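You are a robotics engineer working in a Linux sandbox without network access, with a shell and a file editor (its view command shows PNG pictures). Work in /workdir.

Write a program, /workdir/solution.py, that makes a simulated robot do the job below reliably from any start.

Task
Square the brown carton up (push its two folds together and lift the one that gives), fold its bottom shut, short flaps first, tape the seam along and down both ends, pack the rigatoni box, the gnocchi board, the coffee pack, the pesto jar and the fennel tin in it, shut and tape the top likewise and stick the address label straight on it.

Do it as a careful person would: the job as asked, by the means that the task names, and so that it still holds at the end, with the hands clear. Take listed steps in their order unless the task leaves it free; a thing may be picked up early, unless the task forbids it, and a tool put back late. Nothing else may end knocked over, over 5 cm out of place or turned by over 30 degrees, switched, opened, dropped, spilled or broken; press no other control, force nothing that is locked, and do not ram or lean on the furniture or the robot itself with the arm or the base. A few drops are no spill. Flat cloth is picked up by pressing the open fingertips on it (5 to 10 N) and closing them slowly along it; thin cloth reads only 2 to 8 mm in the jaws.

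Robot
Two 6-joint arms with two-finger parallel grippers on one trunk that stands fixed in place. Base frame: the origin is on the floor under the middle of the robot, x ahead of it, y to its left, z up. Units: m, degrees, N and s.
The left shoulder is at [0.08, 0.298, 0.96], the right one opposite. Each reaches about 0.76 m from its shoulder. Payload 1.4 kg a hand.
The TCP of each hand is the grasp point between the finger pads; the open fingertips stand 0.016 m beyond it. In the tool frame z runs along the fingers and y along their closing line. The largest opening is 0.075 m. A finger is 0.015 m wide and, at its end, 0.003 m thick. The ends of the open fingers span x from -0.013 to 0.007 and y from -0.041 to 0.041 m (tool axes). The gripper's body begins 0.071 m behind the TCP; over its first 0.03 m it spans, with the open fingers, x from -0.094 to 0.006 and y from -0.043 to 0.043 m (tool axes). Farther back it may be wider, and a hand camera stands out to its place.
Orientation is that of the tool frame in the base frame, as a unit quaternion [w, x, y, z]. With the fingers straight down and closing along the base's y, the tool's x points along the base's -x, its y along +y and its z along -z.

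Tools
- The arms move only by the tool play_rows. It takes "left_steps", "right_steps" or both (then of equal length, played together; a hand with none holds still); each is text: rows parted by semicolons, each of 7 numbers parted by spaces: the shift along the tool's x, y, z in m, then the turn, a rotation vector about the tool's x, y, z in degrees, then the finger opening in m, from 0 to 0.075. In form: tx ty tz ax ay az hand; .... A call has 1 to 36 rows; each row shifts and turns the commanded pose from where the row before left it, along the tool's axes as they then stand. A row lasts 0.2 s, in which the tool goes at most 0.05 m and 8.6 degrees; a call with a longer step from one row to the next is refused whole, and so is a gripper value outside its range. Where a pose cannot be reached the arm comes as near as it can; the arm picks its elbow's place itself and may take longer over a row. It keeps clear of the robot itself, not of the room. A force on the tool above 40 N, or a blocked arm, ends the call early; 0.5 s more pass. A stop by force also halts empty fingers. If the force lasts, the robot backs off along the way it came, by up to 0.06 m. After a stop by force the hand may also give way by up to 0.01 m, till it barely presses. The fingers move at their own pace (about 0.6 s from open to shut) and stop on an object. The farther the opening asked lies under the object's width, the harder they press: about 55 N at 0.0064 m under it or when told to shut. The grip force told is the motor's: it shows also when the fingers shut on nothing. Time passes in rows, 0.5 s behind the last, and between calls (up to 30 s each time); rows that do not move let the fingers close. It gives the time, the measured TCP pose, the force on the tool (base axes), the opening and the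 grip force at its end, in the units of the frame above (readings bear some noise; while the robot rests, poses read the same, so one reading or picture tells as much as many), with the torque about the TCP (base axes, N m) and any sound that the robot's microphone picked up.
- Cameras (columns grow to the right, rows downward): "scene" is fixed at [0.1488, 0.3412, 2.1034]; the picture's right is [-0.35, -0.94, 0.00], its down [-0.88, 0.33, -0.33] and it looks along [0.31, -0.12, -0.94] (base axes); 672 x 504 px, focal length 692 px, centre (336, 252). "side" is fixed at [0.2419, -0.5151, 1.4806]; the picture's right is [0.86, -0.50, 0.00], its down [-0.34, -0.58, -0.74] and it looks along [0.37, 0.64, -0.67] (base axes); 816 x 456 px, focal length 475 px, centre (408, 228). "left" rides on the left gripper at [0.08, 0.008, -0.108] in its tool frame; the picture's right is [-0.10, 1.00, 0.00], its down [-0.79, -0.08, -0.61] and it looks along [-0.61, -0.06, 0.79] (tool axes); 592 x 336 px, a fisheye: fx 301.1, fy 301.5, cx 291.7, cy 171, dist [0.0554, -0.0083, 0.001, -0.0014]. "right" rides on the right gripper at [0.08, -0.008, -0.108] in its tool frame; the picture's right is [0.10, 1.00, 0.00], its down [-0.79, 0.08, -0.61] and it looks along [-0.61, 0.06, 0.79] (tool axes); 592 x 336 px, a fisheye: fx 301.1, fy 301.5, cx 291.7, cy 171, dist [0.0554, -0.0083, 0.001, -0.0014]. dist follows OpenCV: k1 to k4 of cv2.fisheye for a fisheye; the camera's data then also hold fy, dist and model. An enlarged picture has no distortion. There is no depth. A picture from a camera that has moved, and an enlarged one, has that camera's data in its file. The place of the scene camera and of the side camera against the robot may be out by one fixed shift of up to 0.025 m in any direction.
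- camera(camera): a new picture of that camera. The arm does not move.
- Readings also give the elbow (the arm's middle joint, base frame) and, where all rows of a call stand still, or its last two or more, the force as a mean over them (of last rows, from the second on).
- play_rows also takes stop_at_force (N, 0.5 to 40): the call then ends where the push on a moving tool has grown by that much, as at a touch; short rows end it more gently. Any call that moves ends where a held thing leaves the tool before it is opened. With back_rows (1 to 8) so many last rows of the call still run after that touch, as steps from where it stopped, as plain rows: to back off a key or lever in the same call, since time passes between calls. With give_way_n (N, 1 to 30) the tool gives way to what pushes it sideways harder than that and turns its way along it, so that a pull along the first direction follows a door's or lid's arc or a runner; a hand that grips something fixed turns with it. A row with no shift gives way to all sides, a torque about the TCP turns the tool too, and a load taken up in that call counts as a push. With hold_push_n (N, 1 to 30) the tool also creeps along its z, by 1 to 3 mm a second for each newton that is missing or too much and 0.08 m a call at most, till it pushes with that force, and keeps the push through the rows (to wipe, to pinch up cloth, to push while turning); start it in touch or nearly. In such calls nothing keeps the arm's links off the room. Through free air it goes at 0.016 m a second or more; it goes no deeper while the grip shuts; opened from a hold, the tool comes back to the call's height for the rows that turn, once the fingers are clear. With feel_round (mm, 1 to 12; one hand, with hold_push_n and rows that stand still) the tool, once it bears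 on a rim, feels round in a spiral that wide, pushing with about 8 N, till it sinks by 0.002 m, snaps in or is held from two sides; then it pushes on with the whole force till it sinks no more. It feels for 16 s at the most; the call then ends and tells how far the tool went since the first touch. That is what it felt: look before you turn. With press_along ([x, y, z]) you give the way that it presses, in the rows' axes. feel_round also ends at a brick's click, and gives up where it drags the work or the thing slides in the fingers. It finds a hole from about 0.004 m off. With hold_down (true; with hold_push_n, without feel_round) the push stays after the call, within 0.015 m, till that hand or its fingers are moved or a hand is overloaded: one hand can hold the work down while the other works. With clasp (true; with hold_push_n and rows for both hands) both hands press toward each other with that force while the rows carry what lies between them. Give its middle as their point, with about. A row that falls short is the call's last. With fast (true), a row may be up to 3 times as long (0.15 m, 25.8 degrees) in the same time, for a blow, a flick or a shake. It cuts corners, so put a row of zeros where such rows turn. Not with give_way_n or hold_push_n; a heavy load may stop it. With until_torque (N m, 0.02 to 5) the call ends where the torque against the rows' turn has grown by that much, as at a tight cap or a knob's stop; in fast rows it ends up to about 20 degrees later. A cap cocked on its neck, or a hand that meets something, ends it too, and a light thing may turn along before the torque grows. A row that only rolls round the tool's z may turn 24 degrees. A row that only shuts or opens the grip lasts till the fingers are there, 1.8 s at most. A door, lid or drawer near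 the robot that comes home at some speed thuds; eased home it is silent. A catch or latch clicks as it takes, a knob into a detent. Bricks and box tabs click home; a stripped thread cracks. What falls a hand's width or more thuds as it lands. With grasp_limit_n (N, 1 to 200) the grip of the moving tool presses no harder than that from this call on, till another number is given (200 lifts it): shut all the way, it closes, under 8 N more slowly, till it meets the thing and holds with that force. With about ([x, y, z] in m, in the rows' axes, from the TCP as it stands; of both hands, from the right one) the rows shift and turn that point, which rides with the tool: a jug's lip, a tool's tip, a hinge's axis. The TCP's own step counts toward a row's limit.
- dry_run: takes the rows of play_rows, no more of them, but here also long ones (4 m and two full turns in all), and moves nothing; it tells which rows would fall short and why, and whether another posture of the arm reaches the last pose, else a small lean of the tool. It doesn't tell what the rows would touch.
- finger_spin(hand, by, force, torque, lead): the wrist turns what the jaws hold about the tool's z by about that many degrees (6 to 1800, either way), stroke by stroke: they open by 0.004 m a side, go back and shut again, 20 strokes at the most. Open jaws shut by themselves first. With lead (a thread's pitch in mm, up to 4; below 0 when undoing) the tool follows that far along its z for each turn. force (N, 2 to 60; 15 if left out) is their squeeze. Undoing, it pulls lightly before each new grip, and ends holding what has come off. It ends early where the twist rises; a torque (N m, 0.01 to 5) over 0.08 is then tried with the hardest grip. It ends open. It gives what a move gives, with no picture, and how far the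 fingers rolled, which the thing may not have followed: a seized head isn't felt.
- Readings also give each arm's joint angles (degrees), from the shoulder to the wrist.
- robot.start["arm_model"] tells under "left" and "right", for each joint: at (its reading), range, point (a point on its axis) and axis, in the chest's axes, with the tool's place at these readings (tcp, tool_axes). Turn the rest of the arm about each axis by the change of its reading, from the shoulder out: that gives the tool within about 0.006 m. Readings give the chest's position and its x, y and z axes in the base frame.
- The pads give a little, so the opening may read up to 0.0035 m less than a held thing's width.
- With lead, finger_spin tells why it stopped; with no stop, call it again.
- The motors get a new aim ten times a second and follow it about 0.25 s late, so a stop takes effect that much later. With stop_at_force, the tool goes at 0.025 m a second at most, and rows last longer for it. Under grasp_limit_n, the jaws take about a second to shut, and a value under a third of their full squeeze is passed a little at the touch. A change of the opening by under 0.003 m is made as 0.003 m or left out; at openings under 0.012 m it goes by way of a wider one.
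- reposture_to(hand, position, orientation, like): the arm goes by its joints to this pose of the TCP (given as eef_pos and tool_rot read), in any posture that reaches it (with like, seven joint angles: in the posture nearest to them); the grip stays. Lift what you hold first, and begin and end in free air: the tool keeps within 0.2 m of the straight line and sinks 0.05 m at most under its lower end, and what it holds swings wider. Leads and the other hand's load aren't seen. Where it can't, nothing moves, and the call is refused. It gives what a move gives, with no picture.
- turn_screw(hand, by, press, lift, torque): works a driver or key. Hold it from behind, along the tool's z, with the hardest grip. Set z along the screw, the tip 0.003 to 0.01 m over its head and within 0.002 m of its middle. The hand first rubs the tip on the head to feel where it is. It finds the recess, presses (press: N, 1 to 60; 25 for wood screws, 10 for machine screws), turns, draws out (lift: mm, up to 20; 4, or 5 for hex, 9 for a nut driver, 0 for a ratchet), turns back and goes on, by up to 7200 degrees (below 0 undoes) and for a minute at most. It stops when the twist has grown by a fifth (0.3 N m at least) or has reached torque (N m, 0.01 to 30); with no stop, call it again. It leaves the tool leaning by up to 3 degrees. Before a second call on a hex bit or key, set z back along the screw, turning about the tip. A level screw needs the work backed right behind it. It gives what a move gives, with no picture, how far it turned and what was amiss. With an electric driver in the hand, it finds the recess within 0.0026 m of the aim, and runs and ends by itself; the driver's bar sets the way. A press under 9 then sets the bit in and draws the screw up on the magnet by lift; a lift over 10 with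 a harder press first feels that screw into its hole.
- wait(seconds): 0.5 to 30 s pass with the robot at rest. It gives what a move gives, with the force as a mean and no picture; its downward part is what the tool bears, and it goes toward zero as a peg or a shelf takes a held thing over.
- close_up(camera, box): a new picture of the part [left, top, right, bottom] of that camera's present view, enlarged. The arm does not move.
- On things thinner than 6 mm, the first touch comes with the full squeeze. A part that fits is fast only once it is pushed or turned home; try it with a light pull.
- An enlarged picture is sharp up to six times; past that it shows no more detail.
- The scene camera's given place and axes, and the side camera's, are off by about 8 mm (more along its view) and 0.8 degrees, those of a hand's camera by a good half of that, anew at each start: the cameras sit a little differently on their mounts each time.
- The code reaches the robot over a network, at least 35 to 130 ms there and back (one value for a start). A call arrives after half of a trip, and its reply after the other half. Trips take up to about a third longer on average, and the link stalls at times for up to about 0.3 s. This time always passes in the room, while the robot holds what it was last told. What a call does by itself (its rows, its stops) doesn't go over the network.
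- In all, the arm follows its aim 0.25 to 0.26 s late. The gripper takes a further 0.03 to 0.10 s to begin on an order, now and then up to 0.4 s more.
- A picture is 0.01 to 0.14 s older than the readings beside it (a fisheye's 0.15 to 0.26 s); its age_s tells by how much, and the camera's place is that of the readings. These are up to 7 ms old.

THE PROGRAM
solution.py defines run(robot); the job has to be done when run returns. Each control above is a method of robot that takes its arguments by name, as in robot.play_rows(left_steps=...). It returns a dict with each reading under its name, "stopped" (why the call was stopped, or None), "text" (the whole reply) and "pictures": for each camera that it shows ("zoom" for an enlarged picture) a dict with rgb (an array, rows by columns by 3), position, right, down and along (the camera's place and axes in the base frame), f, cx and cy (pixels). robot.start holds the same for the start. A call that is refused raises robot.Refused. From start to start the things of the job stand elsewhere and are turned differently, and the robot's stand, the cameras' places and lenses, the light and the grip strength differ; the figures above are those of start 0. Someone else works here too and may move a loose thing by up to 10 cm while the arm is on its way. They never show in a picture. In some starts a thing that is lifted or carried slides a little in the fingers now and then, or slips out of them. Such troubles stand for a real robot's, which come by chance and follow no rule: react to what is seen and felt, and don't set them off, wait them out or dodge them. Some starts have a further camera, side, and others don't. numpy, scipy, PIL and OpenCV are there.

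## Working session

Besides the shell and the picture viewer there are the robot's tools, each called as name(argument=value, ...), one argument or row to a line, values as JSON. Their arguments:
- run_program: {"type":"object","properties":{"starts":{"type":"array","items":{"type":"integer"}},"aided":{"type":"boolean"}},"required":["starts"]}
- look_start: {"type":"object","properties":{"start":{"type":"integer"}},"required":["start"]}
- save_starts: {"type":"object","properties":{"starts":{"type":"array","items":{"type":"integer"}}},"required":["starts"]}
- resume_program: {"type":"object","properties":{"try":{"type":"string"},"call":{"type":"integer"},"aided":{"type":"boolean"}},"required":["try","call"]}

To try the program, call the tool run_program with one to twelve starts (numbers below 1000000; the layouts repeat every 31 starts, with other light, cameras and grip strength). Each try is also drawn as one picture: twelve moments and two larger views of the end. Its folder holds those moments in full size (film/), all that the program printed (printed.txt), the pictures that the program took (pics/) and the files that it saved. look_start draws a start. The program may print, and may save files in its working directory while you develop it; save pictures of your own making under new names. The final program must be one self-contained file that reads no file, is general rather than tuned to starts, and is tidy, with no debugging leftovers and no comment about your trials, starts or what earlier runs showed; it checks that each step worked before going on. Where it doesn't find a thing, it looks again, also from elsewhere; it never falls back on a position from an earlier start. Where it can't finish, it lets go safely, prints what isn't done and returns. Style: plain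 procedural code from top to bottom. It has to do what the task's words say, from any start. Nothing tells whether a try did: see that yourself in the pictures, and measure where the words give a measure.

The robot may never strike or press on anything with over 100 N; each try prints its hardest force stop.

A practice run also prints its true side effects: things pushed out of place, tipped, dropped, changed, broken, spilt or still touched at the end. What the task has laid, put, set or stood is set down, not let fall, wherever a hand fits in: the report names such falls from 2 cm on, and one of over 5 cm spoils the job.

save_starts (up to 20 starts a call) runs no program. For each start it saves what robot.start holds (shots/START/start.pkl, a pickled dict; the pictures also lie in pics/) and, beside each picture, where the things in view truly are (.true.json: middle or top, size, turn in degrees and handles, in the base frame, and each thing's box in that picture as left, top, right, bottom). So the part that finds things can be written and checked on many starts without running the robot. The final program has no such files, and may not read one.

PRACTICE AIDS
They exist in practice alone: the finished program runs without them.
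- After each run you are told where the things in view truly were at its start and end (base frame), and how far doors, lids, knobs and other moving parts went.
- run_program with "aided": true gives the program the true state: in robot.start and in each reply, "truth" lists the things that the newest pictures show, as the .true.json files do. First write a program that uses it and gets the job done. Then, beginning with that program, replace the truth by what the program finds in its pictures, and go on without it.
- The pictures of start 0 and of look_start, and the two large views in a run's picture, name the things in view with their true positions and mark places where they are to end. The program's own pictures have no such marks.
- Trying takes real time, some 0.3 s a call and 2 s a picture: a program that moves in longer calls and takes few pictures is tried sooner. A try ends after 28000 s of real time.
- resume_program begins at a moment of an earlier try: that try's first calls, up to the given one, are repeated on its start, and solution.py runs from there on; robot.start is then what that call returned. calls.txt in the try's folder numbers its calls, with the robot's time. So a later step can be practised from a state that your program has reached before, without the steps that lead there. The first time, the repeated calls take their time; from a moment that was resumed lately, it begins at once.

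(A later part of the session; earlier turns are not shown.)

```bash
cd /workdir; cat plan.py; cat dev.py f1.py build.py
```

```text
CAMERA = vec(0.08, 0, -0.108)
REST = vec(8, -55, 130, 75, 90, 0)
ROLLER, HUB, HANDLE, GUN_MASS = 0.012, vec(-0.106, 0.06, 0), vec(-0.2, 0.036, -0.003), vec(-0.12, 0.045, 0)


def block(middle, yaw, length, breadth, top, bottom=TABLE):
    return vec(middle[0], middle[1], (top + bottom) / 2), rz(yaw), vec(length, breadth, top - bottom) / 2


def loose_blocks(without=None):
    """The goods on the table, the label's feeder and the tape gun."""
    blocks = [block(at.p, at.yaw, GOODS[name].size[0], GOODS[name].size[-1], at.p[2])
              for name, at in S.goods.items() if name != without]
    if S.label:
        blocks.append(block(S.label.p + 0.026 * rz(S.label.yaw) @ X, S.label.yaw, 0.15, 0.14, 0.82))
    if S.gun:
        G = rz(S.gun.yaw)
        blocks += [block(S.gun.p, S.gun.yaw, 0.11, 0.11, 0.8), block(S.gun.p + G @ vec(-0.04, -0.035, 0), S.gun.yaw, 0.32, 0.06, 0.8)]
    return blocks


def room_blocks():
    """The table, the robot's stand, and all that lies to the left of the goods or behind them."""
    return [block((0.5, 0), 0, 3, 3, TABLE, 0), block((0, 0), 0, 0.316, 0.86, 0.893, 0.82),
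            block((0.5, S.left_bound + 0.5), 0, 3, 1, 2), block((S.far_bound + 0.5, 0.5), 0, 1, 1.2, 1.0)]


def carton_block(box):
    return block(box.c, heading(box.F), 2 * HALF_WIDE + 0.01, 2 * HALF_LONG + 0.01, box.c[2] + FLAP)


def gaps(points, blocks):
    """How far each point is from the nearest block."""
    middle, F, half = (np.array(part) for part in zip(*blocks))
    d = np.abs(np.einsum("...mj,mjk->...mk", points[..., None, :] - middle, F)) - half
    return (np.linalg.norm(np.maximum(d, 0), axis=-1) + np.minimum(d.max(-1), 0)).min(-1)


def to_spare(hand, way):
    """How many degrees the joints have left at a waypoint; below 0, it is out of reach."""
    errors = S.errors[hand]
    q, spare = solve_arm(hand, way.p - errors[6:9], way.R)
    return min(spare + 3, (q - errors[:6] - LIMITS[:, 0]).min(), (LIMITS[:, 1] - q + errors[:6]).min(), q[2] - 24 + min(spare, 0))


def strain(pairs):
    """How many degrees the joints lack for these waypoints of the hands."""
    return sum(max(0, 3 - to_spare(h, way)) for pair in pairs for h, way in pair.items())


def leeway(hand, way, blocks):
    """The room between the arm and the blocks."""
    q = solve_arm(hand, way.p, way.R)[0]
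    shoulder, elbow, pitch, wrist, _, _ = arm_points(hand, q)
    half = (0.075 if way.grip is None else way.grip) / 2
    fingers = [(x, s * y, z, r) for s in (1, -1) for x, y, z, r in
               ((0.003, half + 0.001, 0.012, 0.003), (-0.009, half + 0.001, 0.012, 0.003), (-0.004, half + 0.006, -0.015, 0.007),
                (-0.03, half + 0.006, -0.015, 0.007), (-0.012, half + 0.022, -0.058, 0.009), (-0.07, half + 0.022, -0.058, 0.009),
                (-0.005, 0.035, -0.083, 0.012), (-0.083, 0.035, -0.083, 0.012))]
    own = np.array(fingers + [(-0.044, 0, -0.125, 0.032), (-0.044, 0, -0.166, 0.035), (*CAMERA, 0.022)])
    motor = wrist + 0.065 * unit(np.cross(np.cross(Z, pitch - shoulder), pitch - wrist))
    points = np.vstack([way.p + own[:, :3] @ way.R.T, motor, np.linspace(pitch, elbow, 5)])
    return (gaps(points, blocks) - np.r_[own[:, 3], 0.03, [0.042] * 5]).min()


def look_at(hand, target, distance, azimuths, blocks=()):
    """Takes a picture of the target with the hand's camera, from as steeply above as the arm allows."""
    blocks, now = [*blocks, *room_blocks(), *loose_blocks()], solve_arm(hand, *S.cmd[hand][:2])[0]

    def view(azimuth, tilt):
        R = tool(azimuth, tilt - 22)
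        way = Way(target - distance * tool(azimuth, tilt) @ Z - R @ CAMERA, R, 0.075)
        swing = np.abs(solve_arm(hand, way.p, R)[0] - now).max()
        return tilt + 0.1 * swing + 9999 * max(0, 0.025 - leeway(hand, way, blocks)) + 50 * strain([{hand: way}]), way

    travel({hand: min((view(a, t) for a in azimuths for t in range(0, 61, 10)), key=lambda v: v[0])[1]}, rest=1)
    return snap(hand)


def free_spot(ideal, work, yaws=(0,), margin=0.02):
    """The carton as near to the ideal as it stands well on the table, is clear of other things, and lets the hands work."""
    shifts, options = np.arange(-0.18, 0.181, 0.01), []
    moves = np.stack(np.meshgrid(shifts, shifts, [0.0]), -1).reshape(-1, 3)
    for yaw in yaws:
        box = moved(ideal, (0, 0, yaw))
        rim = np.array([on(box, a * HALF_WIDE, b * HALF_LONG, up) for a in (-1, -0.5, 0, 0.5, 1) for b in np.linspace(-1, 1, 7)
                        for up in (-WALL, -0.04, 0.02, FLAP)]) * vec(1, 1, 0) + (TABLE + 0.01) * Z
        gap = np.array([gaps(moves + point, loose_blocks()) for point in np.unique(rim.round(3), axis=0)]).min(0)
        short = np.maximum(S.edge + 0.09 - middle_of(box)[0], 0.19 - rim[:, 0].min()) - moves[:, 0]
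        costs = np.linalg.norm(moves, axis=1) + 0.002 * abs(yaw) + 10 * np.maximum(0, margin - gap) + 20 * np.maximum(0, short)
        options += [(costs[k], moved(box, moves[k])) for k in np.argsort(costs)[:250]]
    return min(options, key=lambda option: option[0] + 0.008 * strain(work(option[1])))[1]


def watch(box):
    """Puts both hands up beside the carton, with their cameras on it."""
    middle = middle_of(box)
    travel({h: tip(vec(min(middle[0] - 0.07, 0.36), middle[1] + 0.21 * s, middle[2] + 0.17), tool(-65 * s, 28), 0.075)
            for h, s in SIDE.items()}, rest=1)


def carton_pictures(box):
    return [snap("scene", middle_of(box), 0.25), snap("left"), snap("right")]


def locate(box, upper=(0, 0, 0, 0), lower=0, angle=90):
    """Looks where the carton is and how its walls and upper flaps stand. Gives None if it isn't as expected."""
    watch(box)
    pics = carton_pictures(box)
    shape, loose = vec(angle, *upper, *[lower] * 4), np.r_[6.0, [3.0 + 17 * (0 < a < 90) for a in upper], [2.0 * (lower == 0)] * 4]
    best = fit_carton(pics, box, shape, loose)
    for shift in ((0.06, 0, 0), (-0.06, 0, 0), (0, 0.06, 0), (0, -0.06, 0), (0, 0, 20), (0, 0, -20)):
        if best[2] < 0.6:
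            best = max(best, fit_carton(pics, moved(box, shift), shape, loose), key=lambda fit: fit[2])
    return best if best[2] > 0.35 else None

import time, pickle, base64, zlib, traceback
from PIL import Image
np.set_printoptions(precision=3, suppress=True, linewidth=200)
NC=[0]; TRUTH={}; WARNED={}; PEEK=[()]; NP=[0]; PICS0={}
def log(*a):
    with open('log.txt','a') as f: print(*a,file=f)
def print(*a,file=None,_p=print):
    if file is None: log('PRINT',NC[0],*a); _p(*a)
    else: _p(*a,file=file)
_call=call
def call(tool,**args):
    t=time.time()
    r=_call(tool,**args); NC[0]+=1
    with open('trace.txt','a') as f:
        s='%d %s t=%s real=%.1f '%(NC[0],tool,S.last['time_s'],time.time()-t)+str({k:v for k,v in args.items() if not k.endswith('_steps')})
        for h in SIDE:
            if h+'_steps' in args:
                p,R=pose(h); s+='\n    %s cmd %s err %s rot %s ff %s F %s w %.4f q %s'%(h[0],contact(h,S.cmd[h]).round(3),((contact(h)-contact(h,S.cmd[h]))*1000).round(0),turn_of(R@S.cmd[h][1].T).round(0),S.cmd[h].push.round(0),force(h).round(0),width(h),S.last[h+'_joint angles'])
        extra=[l for l in r['text'].split('\n') if l and not l.startswith(('left_','right_','chest','time_s','right joints allow','left joints allow','stops so far','head pan'))]
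        if tool not in('camera','close_up') and (extra or r['stopped']):
            s+='\n    !! %s %s'%(r['stopped'],extra)
            if r['stopped'] or any(not e.startswith('heard: rip') for e in extra): log('!!',NC[0],r['stopped'] or '',' | '.join(extra)[:210])
        print(s,file=f)
    if 'truth' in r: TRUTH.update({t['name']:dict(t,call=NC[0]) for t in r['truth']})
    return r
def plain(v):
    if isinstance(v,tuple) and hasattr(v,'_fields'): return ('NT',type(v).__name__,tuple(v))
    if isinstance(v,dict): return {k:(np.zeros(x.shape[:2]+(0,),np.uint8) if k in('rgb','red') else plain(x)) for k,x in v.items()}
    return v
def unplain(v):
    if isinstance(v,tuple) and len(v)==3 and isinstance(v[0],str) and v[0]=='NT': return globals()[v[1]](*v[2])
    if isinstance(v,dict): return {k:unplain(x) for k,x in v.items()}
    return v
def snapshot():
    if not PICS0: PICS0.update(plain(S.robot.start['pictures']))
    return NC[0],{k:plain(v) for k,v in S.__dict__.items() if k not in('robot','last')},PICS0,TRUTH
_play=play
def play(*a,**k):
    try: _play(*a,**k)
    except Stopped:
        peek('STOP',1); raise
    with open('states.pkl','ab') as f: pickle.dump(snapshot(),f)
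def save(pic,name):
    Image.fromarray(np.ascontiguousarray(pic['rgb'])).save(name+'.png')
    pickle.dump({k:v for k,v in pic.items() if k!='rgb'},open(name+'.pkl','wb'))
def shot(name,cam,P=None,half=0.2):
    snapshot(); cam=cam if cam in PICS0 else 'scene'; full=PICS0[cam]
    if P is None or cam in SIDE: p=call('camera',camera=cam)['pictures'][cam]
    else:
        H,W=full['rgb'].shape[:2]; u,v=np.clip(project(full,P),20,(W-20,H-20)); r=half*full['f']/np.linalg.norm(P-full['position'])
        p=call('close_up',camera=cam,box=[int(max(0,u-r)),int(max(0,v-r*H/W)),int(min(W,u+r)),int(min(H,v+r*H/W))])['pictures']['zoom']
    save(p,name); return p
def mark(name):
    pickle.dump(snapshot(),open('mark_%s.pkl'%name,'wb')); log('MARK',name,'call',NC[0],'t',S.last['time_s'])
def restore(robot):
    n,d,p,t=pickle.loads(zlib.decompress(base64.b64decode(RESUME)))
    NC[0]=n; S.__dict__.update(unplain(d)); PICS0.update(p); TRUTH.update(t); S.robot=robot
    S.last=robot.start
    if 'left_eef_pos' not in S.last: call('wait',seconds=0.5)
def angles():
    return ' '.join('%s=%.0f'%(''.join(w[0] for w in n.split()[2:]),t['now']) for n,t in sorted(TRUTH.items()) if 'now' in t and t['call']>NC[0]-4 and (abs(t['now'])>1.5) and not n.endswith(('left wall','back wall')))
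_eased=eased
def eased(hand,p,R,spare=3.0):
    p1,R1=_eased(hand,p,R,spare); d=np.linalg.norm(turn_of(R1@R.T)); e=np.linalg.norm(p1+R1@S.point[hand]-p-R@S.point[hand])*1000
    if d+e>8 and d+e>WARNED.get((hand,NC[0]),(0,))[0]: WARNED[hand,NC[0]]=(d+e,'%s %s %s %.0fdeg %.0fmm'%([f.name for f in traceback.extract_stack() if f.name not in('play','command','eased','travel','swing_path','guide','<genexpr>','<dictcomp>')][-1],p.round(2),solve_arm(hand,p,R)[0].round(0),d,e))
    return p1,R1
def peek(n,always=0,c=None,half=0.36):
    NP[0]+=1
    if always or PEEK[0] is None or n in PEEK[0]:
        shot('p%03d_%s'%(NC[0],n),'side',getattr(S,'focus',vec(0.42,-0.07,0.86)) if c is None else c,half); log('  peek',NC[0],n,angles())
def gauge(p):
    G,a,b=S.gauge; return b+G@(vec(*p)-a)
_study_carton=study_carton
def study_carton():
    snapshot(); TRUTH.update({t['name']:dict(t,call=0) for t in S.robot.start.get('truth',[])})
    box=_study_carton(); S.gauge=(np.eye(3),ZERO,ZERO)
    if 'brown carton' in TRUTH:
        c=TRUTH['brown carton']; F=rz(c['yaw']+90); S.gauge=(rz(heading(box.F))@F.T,vec(*c['centre'][:2],0)-0.085*F@Y,middle_of(box)*vec(1,1,0))
    log('cal',(S.gauge[2]-S.gauge[1])*1000,'%.1f'%bearing(S.gauge[0]@X),[S.errors[h][:6].round(1) for h in SIDE]); return box
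_carton_pictures=carton_pictures; KEPT=[None]
def carton_pictures(box):
    KEPT[0]=_carton_pictures(box); return KEPT[0]
def packed(pic): return dict({k:v for k,v in pic.items() if k not in('raw','red')},rgb=cv2.imencode('.png',np.clip(np.where(pic['rgb']>0,np.maximum(pic['rgb'],2),0),0,255).astype(np.uint8))[1])
_locate=locate
def locate(box,*a,**k):
    r=_locate(box,*a,**k); s=''; t=TRUTH.get('brown carton'); tm=None
    pickle.dump(([packed(p) for p in KEPT[0]],tuple(box),a,k,dict(TRUTH),S.gauge,NC[0]),open('loc_%03d.pkl'%NC[0],'wb'))
    if r:
        m=middle_of(r[0]); S.focus=m
        s='%s h %.0f off %s %s sup %.2f'%(m[:2],heading(r[0].F),((r[0].c-box.c)[:2]*1000).round(0),r[1][:5].round(0),r[2])
        new={k:t for k,t in TRUTH.items() if t['call']>NC[0]-4}
        for p,q in (('brown carton','brown carton back wall'),('brown carton left wall','brown carton right wall')):
            if p in new and q in new: tm=gauge((vec(*new[p]['centre'])+new[q]['centre'])/2)
        if tm is not None: s+=' err %s'%((m-tm)*1000).round(0)
        if 'brown carton' in new: s+=' %.0f'%(wrap(2*(heading(r[0].F)-t['yaw']-90-bearing(S.gauge[0]@X)))/2)
    log('LOC',NC[0],s or None,'|',angles()); return r
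def report():
    for k,v in WARNED.items(): log('EASED',*k,v[1])
    WARNED.clear()
def run(robot):
    try: main(robot)
    except Exception: log(traceback.format_exc()[-700:])
    report(); log('END',NC[0],S.last['time_s'])
def main(robot):
    begin(robot); PEEK[0]=('push','over','hang','lean','near','half','down')
    flat=study_carton(); survey(flat); log('survey',S.edge,len(S.goods),S.label,S.gun); mark('survey')
    square_up(flat)
    m=middle_of(flat); h=heading(flat.F); hold=(0,-WALL/2+0.03)
    box=need(locate(lying(m+0.06*rz(h)@Y,h)),'sq')[0]; mark('square')
    if strain(tipping(box,hold))>4:
        goal=free_spot(lying((0.43,-0.05),0),lambda b: tipping(b,hold)); shift_carton(box,goal); box=need(locate(goal),'sh')[0]
    goal=free_spot(Box(vec(0.42,-0.04,ON_FLAPS),np.eye(3)),folding,(0,-10,10))
    tip_over(box,goal,hold)
    box=need(locate(goal),'stand')[0]; mark('stand')
    fold_flaps(box)
    box=need(locate(box,(45,45,60,60)),'fold')[0]; mark('fold')
    goal=free_spot(Box(vec(0.42,-0.12,ON_FLAPS),rz(48)),taping,(0,-5,5))
    shift_carton(box,goal,7)
    box=need(locate(goal,(45,45,60,60)),'turn')[0]; mark('turn')
    S.around=[carton_block(box)]; S.gun=find_gun(True); log('gun',S.gun,TRUTH.get('red tape gun') and gauge(TRUTH['red tape gun']['centre'])+rz(10)@vec(0.037,0.0074,0))
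    fetch_gun(); mark('gun')
    hold_flaps(box); lay_tape(box)
import sys,base64,zlib,pickle,os,glob
# usage: build.py exp.py [run markname|call]
parts=open('parts.txt').read().split()
s=''.join(open(f).read() for f in parts)+open('dev.py').read()
if len(sys.argv)>2:
    d=glob.glob('runs/%03d_*'%int(sys.argv[2].split('_')[0]))
    d=[x for x in d if '_' not in sys.argv[2] or x.endswith('start'+sys.argv[2].split('_')[1])][0]
    if sys.argv[3].isdigit():
        f=open(d+'/states.pkl','rb'); st=None
        while True:
            try: x=pickle.load(f)
            except EOFError: break
            if x[0]<=int(sys.argv[3]): st=x
        b=pickle.dumps(st)
    else: b=open(d+'/mark_%s.pkl'%sys.argv[3],'rb').read()
    s+='RESUME=%r\n'%base64.b64encode(zlib.compress(b)).decode(); print('resume',d,'at call',pickle.loads(b)[0])
s+=open('x.py').read()+open(sys.argv[1]).read()
compile(s,'solution.py','exec'); open('solution.py','w').write(s)
```

```bash
cd /workdir; cat job.py
```

```text
OTHER = {"left": "right", "right": "left"}
ON_FLAPS, UPRIGHT = TABLE + FLAP + WALL, TABLE + CARD + WALL


def need(result, what):
    if not result:
        raise Unfinished(what)
    return result


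def both(pairs):
    return {h: [pair[h] for pair in pairs] for h in SIDE}


def back_off():
    """Opens the hands and draws them back and up from wherever they are."""
    for hand in SIDE:
        S.point[hand], S.load[hand] = TIP, (0.0, ZERO)
        way = Way(*pose(hand), max(S.cmd[hand].grip, min(0.075, width(hand) + 0.012)))
        try:
            play({hand: [way, drawn_back(way, 0.05), raised(drawn_back(way, 0.09), max(0.02, 0.98 - way.p[2]))]}, step=0.015)
        except Stopped:
            pass


def tried(action, *args):
    """Runs an action; if a move of it is stopped, the hands back off."""
    try:
        action(*args)
        return True
    except Stopped as why:
        print("Stopped:", why)
        back_off()
        return False


def study_postures(hand, box, count=10):
    """Varied postures of one arm from which its camera sees most of the flat carton's outline."""
    random, s, middle = np.random.default_rng(4), SIDE[hand], middle_of(box)
    corners = middle + footprint((0.28, 0.41), heading(box.F))
    rim = np.array([np.linspace(a, b, 10) for a, b in zip(corners, np.roll(corners, 1, 0))])
    lens, (p0, R0), postures = S.robot.start["pictures"][hand], S.first[hand], []
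    for _ in range(20000):
        p = middle + vec(random.uniform(-0.15, 0.1), s * random.uniform(-0.05, 0.28), random.uniform(0.15, 0.3))
        R = (rz(bearing(p - vec(0.06, 0.3 * s, 0))) @ ry(-random.uniform(-15, 45)) @ rx(random.uniform(-45, 45))
             @ DOWN @ rz(random.uniform(-100, 100)))
        q, spare = solve_arm(hand, p, R)
        eye = p + R @ CAMERA
        if spare < 6 or not 0.26 < p[0] < 0.56 or eye[2] < 0.93 or eye[0] < 0.2 or max(p[1], eye[1]) > 0.34:
            continue
        u, v = (project(shifted(lens, eye, R @ R0.T), rim) - (lens["cx"], 0)).T
        seen = (np.abs(u) < 285) & (v > 5) & ((v < 140) | (v < 280) & ((np.abs(u) > v - 60) | (np.abs(u) < 60)))
        if (seen.sum(0) >= 3).sum() >= 3 and seen.sum() >= 22:
            postures.append(q)
        if len(postures) == count:
            break
    order = [REST]
    while postures:
        order.append(postures.pop(np.argmin([np.abs(q - order[-1]).max() for q in postures])))
    return order[1:]


def study_carton():
    """Finds the flat carton and learns from many views of it how far the arms and cameras are from their readings."""
    play({h: joint_path(h, REST) for h in SIDE}, step=0.04, rest=1)
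    for _ in range(3):
        S.overview = snap("scene")
        box = find_flat_carton(S.overview)
        if not box:
            continue
        pics, high = [snap("scene", middle_of(box))], vec(0, -10, -15, 0, 0, 0)
        for hand in SIDE:
            postures = need(study_postures(hand, box), "the flat carton is out of the hands' sight")
            play({hand: joint_path(hand, (REST + postures[0]) / 2 + high)}, step=0.045, swing=8)
            for q in postures:
                play({hand: joint_path(hand, q)}, step=0.045, swing=8, rest=2)
                pics.append(snap(hand))
            play({hand: joint_path(hand, (REST + q) / 2 + high, REST)}, step=0.045, swing=8)
        box, support = calibrate(pics, box)
        S.cmd = {h: Way(*true_pose(h, *S.sent[h], S.errors[h]), 0.075) for h in SIDE}
        again = fit_carton([snap("scene", middle_of(box))], box, FLAT, np.zeros(9))
        if min(support.values()) > 0.45 and again[2] > 0.4 and np.linalg.norm(again[0].c - box.c) < 0.004:
            return box
    raise Unfinished("the flat carton was not found")


def find_gun(close):
    """Finds the tape gun's hub and yaw; with close, or where the scene camera doesn't show it, by the right hand's camera."""
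    near = S.gun.p if S.gun else vec(S.edge + 0.25, -0.45, TABLE + 0.05)
    pic = snap("scene")
    for shift in (0, 0.08, -0.08, 0, None):
        hub = find_hub(pic, near, 0.2)
        handle = find_handle(pic, hub.p)
        if hub.score > 1.1:
            near = hub.p
        if min(hub.score, handle.score) > 1.1 and not close:
            return Find(handle.p + rz(handle.yaw) @ vec(0.128, 0.024, 0), handle.yaw, handle.score)
        if shift is not None:
            pic, close = look_at("right", near + vec(-0.08, shift * (hub.score < 1.1) - 0.03, 0), 0.27, (-80, 100), S.around), False
    raise Unfinished("the tape gun was not found")


def on_table(P):
    """Where goods may lie: within the left arm's reach."""
    return np.hypot(P[..., 0] - 0.06, P[..., 1] - 0.3) < 0.77


def survey(box):
    """Notes where the table ends and where the other things lie."""
    pic = snap("scene")
    S.edge = min(near_table_edge(pic), middle_of(box)[0] - 0.09)
    flat = [block(middle_of(box), heading(box.F), 0.28, 0.41, 1.0)]
    for name in GOODS:
        found = find_good(pic, name, (0.48, 0.15), (0.29, 0.4), allowed=lambda P: on_table(P) & (gaps(P, flat) > 0.015))
        if found.score > 1.0:
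            S.goods[name] = found
    found = find_label(pic, (0.65, -0.3), (0.22, 0.22), LABEL_LEVEL)
    S.label = found if found.score > 1.2 else None
    S.left_bound = max([0.44] + [at.p[1] + 0.03 for at in S.goods.values()])
    S.far_bound = max([0.68, S.edge + 0.46] + [at.p[0] + 0.05 for at in S.goods.values()])
    S.gun, S.roller = find_gun(False), -GUN_GRASP.T @ HANDLE


def square_up(box):
    """Pushes the two folds together, lifts the right one, and swings the walls past square so that they stay there."""
    F = rz(heading(box.F))
    under = middle_of(box) * vec(1, 1, 0) + TABLE * Z + 0.085 * F @ Y

    def left(angle, newtons, off=0.0, up=0.0):
        spot = vec(0, 0.127 + off - ramp(angle, [65, 95], [0, 0.03]), up + ramp(angle, [50, 65], [0.001, 0.007]))
        return tip(under + F @ spot, F @ rx(-ramp(angle, [60, 95], [12, 38])) @ DOWN, 0,
                   F @ vec(0, -newtons, -ramp(angle, [40, 60], [4, 0]) * (newtons > 0)))

    def right(angle, newtons, lift=0.006, off=0.0, up=0.0):
        R = ry(-min(12, angle / 5)) @ rx(ramp(angle, [40, 100], [-8, -30])) @ DOWN
        fold = vec(0, -0.12 - off - 0.173 * cos(angle) - 0.003 * sin(angle) - ramp(angle, [65, 95], [0, 0.03]),
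                   0.003 + up + 0.173 * sin(angle) - 0.003 * cos(angle) * (angle > 60))
        depth = ramp(angle, [0, 35, 90, 135], [0.006 - lift, 0.012, 0.016, 0.026])
        return tip(under + F @ (fold + R @ vec(0, -0.003 - 0.16 * depth, depth)), F @ R, 0,
                   newtons * F @ unit(vec(0, 0.24 + 0.17 * cos(angle), -0.17 * sin(angle))))

    travel({"left": left(2, 0, 0.004, 0.1), "right": right(2, 0, 0, 0.008, 0.1)})
    play({"left": [left(2, 0, 0.004, 0.006)], "right": [right(2, 0, 0, 0.008)]}, step=0.02, rest=1)
    play({"left": [left(2, 0.01)]}, step=0.006)
    play({"left": [left(2, newtons) for newtons in (4, 14, 28)],
          "right": [right(2, 5, 0), right(2, 14, 0.002), right(2, 28, 0.01)]}, step=0.008, rest=1)
    peek('push')
    arc = ((10, 22), (20, 16), (35, 10), (50, 8), (60, 6), (70, 5), (80, 5), (90, 4), (100, 4))
    play({"left": [left(*at) for at in arc], "right": [right(*at) for at in arc]}, step=0.012, rest=1)
    peek('hundred')
    last = S.cmd["left"]
    play({"left": [Way(drawn_back(last, by).p + 0.5 * by * F @ Y, last.R) for by in (0.01, 0.06, 0.15)],
          "right": [right(angle, 3) for angle in (104, 110, 116)]}, step=0.015)
    play({"right": [right(angle, 3) for angle in (125, 130, 136, 138)]}, step=0.015, rest=5)
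    peek('over')
    play({"right": [right(angle, 0) for angle in range(130, 59, -10)] + [right(60, 0, off=0.02, up=0.08)]}, step=0.025)


def clasping(middle, yaw, pitch, half, newtons=0.0):
    """Both hands, with shut fingers against the short walls."""
    F = rz(yaw)
    return {h: tip(middle + F @ vec(0, s * half, 0), F @ ry(-pitch) @ rx(-s * 30) @ DOWN, 0, -s * newtons * F @ Y)
            for h, s in SIDE.items()}


def clasp(point, yaw, pitch, newtons):
    travel(clasping(point + 0.1 * Z, yaw, min(pitch, 35), 0.18))
    play(both([clasping(point, yaw, pitch, 0.145)]))
    play(both([clasping(point, yaw, pitch, 0.124), clasping(point, yaw, pitch, 0.124, newtons)]), step=0.007, rest=2)


def unclasp(point, yaw, pitch):
    play(both([clasping(point, yaw, pitch, 0.124), clasping(point, yaw, pitch, 0.15)]), step=0.012)
    play(both([clasping(point + 0.1 * Z, yaw, np.clip(pitch, 20, 35), 0.18)]))


def shift_carton(box, goal, newtons=7):
    """Takes the carton between both hands and sets it down at another place, turned."""
    a, b = (middle_of(at) + 0.015 * Z for at in (box, goal))
    yaws = heading(box.F), heading(goal.F)
    pitch = min(range(50, 9, -5), key=lambda pitch: strain([clasping(p, yaw, pitch, 0.14) for p, yaw in zip((a, b), yaws)]))
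    clasp(a, yaws[0], pitch, newtons)
    play(both([clasping(a + t * (b - a) + 0.015 * Z, ramp(t, [0, 1], yaws), pitch, 0.124, newtons) for t in np.linspace(0, 1, 8)]),
         step=0.012, swing=5)
    play(both([clasping(b - 0.002 * Z, yaws[1], pitch, 0.124, newtons)]), step=0.006, rest=1)
    unclasp(b, yaws[1], pitch)


def tipping(box, hold):
    return [clasping(on(box, hold[0], 0, hold[1]), heading(box.F), 62, 0.14)]


def tip_over(box, goal, hold):
    """Takes the carton by its short walls at the hold (across, up), turns it a quarter forward and sets it down."""
    a, b = (on(at, hold[0], 0, hold[1]) for at in (box, goal))
    yaws = heading(box.F), heading(goal.F)
    clasp(a, yaws[0], 62, 7)
    peek('clasp')
    high = max(a[2], b[2]) + 0.045
    path = [(0, min(high, a[2] + 0.06), 55), (0.6, high, 30), (1, high - 0.01, -5)]
    play(both([clasping(vec(*(a + t * (b - a))[:2], z), ramp(t, [0, 1], yaws), pitch, 0.124, 7) for t, z, pitch in path]),
         step=0.015, swing=5, rest=2)
    peek('hang')
    play(both([clasping(b, yaws[1], -5, 0.124, 7)]), step=0.008, rest=2)
    unclasp(b, yaws[1], -5)


def on_short_flaps(box, angle, off=0.0):
    """Both hands, with open fingers on the outside of the short flaps."""
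    along, up = HALF_LONG - 0.05 * sin(angle) + (0.007 + off) * cos(angle), 0.05 * cos(angle) + 0.003 * sin(angle) - 0.0035
    return {h: tip(on(box, 0, s * along, up), box.F @ tool(-90 * s, ramp(angle, [60, 120], [32, 20])), 0.06)
            for h, s in SIDE.items()}


def astride(box, lean, gap, up, along=0.085, down=0.0):
    """Both hands astride the ends of the far long flap, with their inner fingertips over the short flaps."""
    L = box.F @ ry(-lean)
    return {h: tip(on(box, HALF_WIDE - 0.037 - 0.2 * max(up, 0), s * along, up) + (gap / 2 + 0.0015) * L @ X,
                   L @ tool(-90 * s, 60), gap, -down * Z) for h, s in SIDE.items()}


def on_long_flap(box, hand, angle, radius, along, off=0.0, push=ZERO):
    """The shut fingers on the outside of a long flap: the left hand's on the near one, the right's on the far one."""
    s = SIDE[hand]
    across = HALF_WIDE - radius * sin(angle) + (0.006 + off) * cos(angle)
    return tip(on(box, -s * across, along, radius * cos(angle) + (0.004 + off) * sin(angle)),
               box.F @ ry(-15) @ tool(-90 * s, 45), 0, box.F @ push)


def fold_short_flaps(box):
    travel(on_short_flaps(box, 0, 0.05))
    play(both([on_short_flaps(box, 0, 0.015)]))
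    for angles in (range(0, 91, 15), (60, 30), range(45, 121, 15)):
        play(both([on_short_flaps(box, a) for a in angles]), step=0.015, rest=1)
    play(both([on_short_flaps(box, a) for a in range(105, -1, -15)]), step=0.025)


def lean_far_flap(box):
    """Holds the short flaps down and bends the far flap over them, so that it keeps them down."""
    play(both([astride(box, 25, 0.075, 0.075, 0.18), astride(box, 15, 0.075, 0.05, 0.14)]))
    play(both([astride(box, 15, 0.075, 0.035, 0.105), astride(box, 15, 0.075, 0.018, 0.09, 3),
               astride(box, 15, 0.075, -0.006, down=9)]), step=0.01, rest=1)
    peek('in')
    play(both([astride(box, lean, gap, ramp(lean, [15, 72], [-0.006, 0.002]), down=9)
               for lean, gap in ((30, 0.07), (45, 0.06), (60, 0.045), (66, 0.033), (70, 0.022), (72, 0.0125))]),
         step=0.006, swing=4, rest=2)
    peek('lean')
    call("wait", seconds=8)
    play(both([astride(box, 70, 0.025, 0.002, down=7), astride(box, 64, 0.045, 0.001, down=5),
               astride(box, 55, 0.075, 0.0, down=3), astride(box, 50, 0.075, 0.014)]), step=0.006, swing=4, rest=1)
    peek('open')
    play(both([astride(box, 50, 0.075, 0.018, 0.14), astride(box, 45, 0.075, 0.06, 0.2)]), step=0.02)
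    peek('out')


def flap_way(box, hand, angle, newtons=0.0, off=0.0):
    push = newtons * vec(SIDE[hand] * cos(angle), 0, -sin(angle))
    return on_long_flap(box, hand, angle, ramp(angle, [30, 90], [0.068, 0.054]), ramp(angle, [30, 90], [0, 0.015]) * SIDE[hand], off, push)


def press_long_flap(box, hand, backing):
    """Bends a long flap flat, always pushing square to it, while the other hand holds the carton at its waypoint."""
    s, other = SIDE[hand], OTHER[hand]
    for _ in range(12):
        across, _, up = (contact(hand) - box.c) @ box.F
        angle = np.degrees(np.arctan2(HALF_WIDE + s * across + 0.004, up - 0.004))
        if angle > 83:
            break
        normal = box.F @ vec(s * cos(angle + 5), 0, -sin(angle + 5))
        push = np.clip(effort(hand) @ normal, 3, 14) * normal
        play({hand: [flap_way(box, hand, min(angle + 14, 90))._replace(push=push)],
              other: [backing._replace(push=backing.push - 0.7 * push * vec(1, 1, 0))]}, step=0.008)
    play({hand: [flap_way(box, hand, 90, 16)], other: [backing]}, step=0.01, rest=1)


def fold_long_flaps(box):
    """Presses the far flap flat while the left hand backs the carton, then the near flap."""
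    play({"left": [on_long_flap(box, "left", 0, 0.06, 0.17, 0.03)] + [on_long_flap(box, "left", 0, 0.012, 0, off) for off in (0.025, 0.001)],
          "right": [on_long_flap(box, "right", 30, 0.08, -0.16, 0.035)] + [flap_way(box, "right", 30, 0, off) for off in (0.03, 0.005)]})
    press_long_flap(box, "right", S.cmd["left"])
    peek('far')
    play({"left": [on_long_flap(box, "left", 0, 0.012, 0, 0.015), flap_way(box, "left", 0, 0, 0.015), flap_way(box, "left", 0)]})
    press_long_flap(box, "left", S.cmd["right"])
    peek('near')
    call("wait", seconds=8)
    play(both([{h: flap_way(box, h, *at) for h in SIDE} for at in ((88, 8), (72, 4), (55, 0), (45, 0, 0.015))]
              + [{h: on_long_flap(box, h, 45, 0.08, 0.18 * s, 0.04) for h, s in SIDE.items()}]), step=0.02)
    peek('free')


def folding(box):
    return [astride(box, 15, 0.075, 0.035, 0.105), astride(box, 72, 0.0125, 0.002), {h: flap_way(box, h, 90) for h in SIDE},
            {"left": on_long_flap(box, "left", 0, 0.012, 0), "right": flap_way(box, "right", 30)}, on_short_flaps(box, 120)]


def fold_flaps(box):
    fold_short_flaps(box)
    peek('short')
    lean_far_flap(box)
    fold_long_flaps(box)


GUN_GRASP = tool(180, -20)


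def at_handle(yaw, hand_yaw, up=0.0, grip=None):
    """The right hand at the handle of the gun, as it lies when turned to that yaw about its roll."""
    return Way(vec(*S.gun.p[:2], TABLE + 0.029 + up) + rz(yaw) @ (HANDLE - HUB), rz(hand_yaw) @ GUN_GRASP, grip)


def gun_yaw_in_reach():
    yaw = S.gun.yaw
    while solve_arm("right", *at_handle(yaw, yaw)[:2])[0][5] - S.errors["right"][5] > 113 and yaw < S.gun.yaw + 40:
        yaw += 1
    return yaw


def fetch_gun():
    """Swings the handle round to where the wrist can take it, grips it and lifts the gun."""
    yaw, held = S.gun.yaw, gun_yaw_in_reach()
    travel({"right": at_handle(yaw, held - 3, 0.14, 0.07)})
    play({"right": [at_handle(yaw, held - 3, up) for up in (0.05, 0)]}, rest=1)
    play({"right": [at_handle((yaw + held) / 2, held, 0, 0.05), at_handle(held, held, 0, 0.035), at_handle(held, held, 0, 0)]},
         step=0.008, rest=4)
    if not 0.018 < width("right") < 0.027:
        raise Stopped("the gun's handle is not in the jaws")
    S.point["right"] = S.roller = -GUN_GRASP.T @ HANDLE
    S.load["right"] = (4.8, S.point["right"] + GUN_GRASP.T @ GUN_MASS)
    play({"right": [at_handle(held, held, 0.05)]}, step=0.012)
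    play({"right": [at_handle(held, held, 0.24)]})


def return_gun():
    yaw, held = S.gun.yaw, gun_yaw_in_reach()
    play({"right": swing_path("right", at_handle(held, held, 0.24)) + [at_handle(held, held, 0.04)]}, step=0.02, swing=5)
    play({"right": [at_handle(held, held)]}, step=0.008, rest=1)
    S.point["right"], S.load["right"] = TIP, (0.0, ZERO)
    play({"right": [at_handle(held, held, 0, 0.03), at_handle((yaw + held) / 2, held, 0, 0.04),
                    at_handle(yaw - 4, held - 3, 0, 0.05), at_handle(yaw, held - 3, 0, 0.07)]}, step=0.008, rest=1)
    play({"right": [at_handle(yaw, held - 3, 0.05), at_handle(yaw, held, 0.22)]})


def gun_way(box, along, up, slope, forward=0.0, down=0.0):
    """The roller's middle over the seam, with the handle raised by slope from the way that the tape is laid."""
    nose = box.F @ vec(0, -cos(slope), -sin(slope))
    axle = -box.F @ X
    R = np.column_stack([nose, np.cross(axle, nose), axle]) @ GUN_GRASP
    return Way(on(box, 0, along, up) - R @ S.roller, R, None, box.F @ vec(0, forward, -down))


def across_seam(box, up, grip, newtons=0.0):
    return tip(on(box, 0, 0.085, up), box.F @ tool(-90, 40), grip, -newtons * Z)


def beside_seam(box, up, newtons=0.0, forward=0.0):
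    return tip(on(box, 0.064, 0, up), tool(-95, 65), 0, box.F @ vec(0, forward, -newtons))


def roller_along(box):
    return ((contact("right") - box.c) @ box.F)[1]


def hold_flaps(box):
    travel({"left": across_seam(box, 0.1, 0.07)})
    play({"left": [across_seam(box, 0.06, 0.07)]})
    play({"left": [across_seam(box, 0.04, 0.07), across_seam(box, 0.02, 0.06, 10), across_seam(box, 0.003, 0.045, 20)]}, step=0.01, rest=2)


def taping(box):
    return [{"left": across_seam(box, 0.003, 0.045)}, {"left": beside_seam(box, 0.004)}] + [
        {"right": gun_way(box, *at)} for at in ((-0.155, 0.02, 95), (-0.155, -0.058, 98), (0.14, 0.012, 42), (0.14, -0.055, 42))]


def lay_tape(box):
    """Rolls the tape up the right wall, along the seam and down the left wall, and cuts it."""
    end, top = HALF_LONG + ROLLER, ROLLER + 0.0016
    play({"right": swing_path("right", gun_way(box, -0.09, top + 0.035, 90))}, step=0.03, swing=6)
    drop = feel("right", gun_way(box, -0.09, top + 0.012, 90), -Z)
    log('drop', drop)
    S.point["right"] = S.roller = S.roller + (0.012 - drop) * GUN_GRASP.T @ X
    play({"right": [gun_way(box, -0.09, top + 0.012, 90), gun_way(box, -end - 0.02, top + 0.01, 95),
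                    gun_way(box, -end - 0.02, -0.058, 98)]}, step=0.015)
    peek('ready')
    play({"right": [gun_way(box, -end, -0.058, 98), gun_way(box, -end, -0.058, 98, 8)]}, step=0.008, rest=1)
    S.into = box.F @ Y
    guide("right", [gun_way(box, roller_along(box), up, 98, 8) for up in (-0.05, -0.025, -0.008)], step=0.008)
    peek('wall')
    edge = roller_along(box)
    log('edge', edge + end)
    box = box._replace(c=on(box, 0, edge + end, 0))
    play({"right": [gun_way(box, -end, -0.004, 98, 3), gun_way(box, -end + 0.003, top, 98, 1.5),
                    gun_way(box, -end + 0.017, top + 0.002, 98, 2)]}, step=0.005)
    guide("right", [gun_way(box, along, top, 98, 0, 8) for along in (-end + 0.02, -0.09, -0.04, 0.015)], step=0.012)
    peek('half')
    play({"left": [across_seam(box, 0.003, 0.045), across_seam(box, 0.04, 0.045), drawn_back(across_seam(box, 0.05, 0), 0.06),
                   beside_seam(box, 0.08)._replace(p=beside_seam(box, 0.08).p + 0.18 * Y)]}, step=0.025)
    guide("right", [gun_way(box, along, top, slope, 0, 8) for along, slope in
                    ((0.04, 85), (0.065, 70), (0.088, 55), (0.108, 43))], step=0.012, swing=5)
    peek('top')
    play({"left": [beside_seam(box, 0.04), beside_seam(box, 0.012)]})
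    play({"left": [beside_seam(box, 0.004), beside_seam(box, 0.004, 22)]}, step=0.01)
    play({"right": [gun_way(box, 0.11, top + 0.001, 42, 1), gun_way(box, end + 0.007, top - 0.002, 42, 1),
                    gun_way(box, end + 0.007, -0.011, 42, 0, 1)]}, step=0.006, rest=1)
    peek('over')
    play({"left": [beside_seam(box, 0.004, 22, 4)], "right": [gun_way(box, end, -0.012, 42, -8, 1)]}, step=0.007, rest=1)
    log('far wall', roller_along(box) - end)
    S.into = -box.F @ Y
    guide("right", [gun_way(box, roller_along(box), up, 42, -8) for up in (-0.02, -0.04, -0.052)], step=0.008)
    S.box = box; peek('down'); mark('down')
    return box
```

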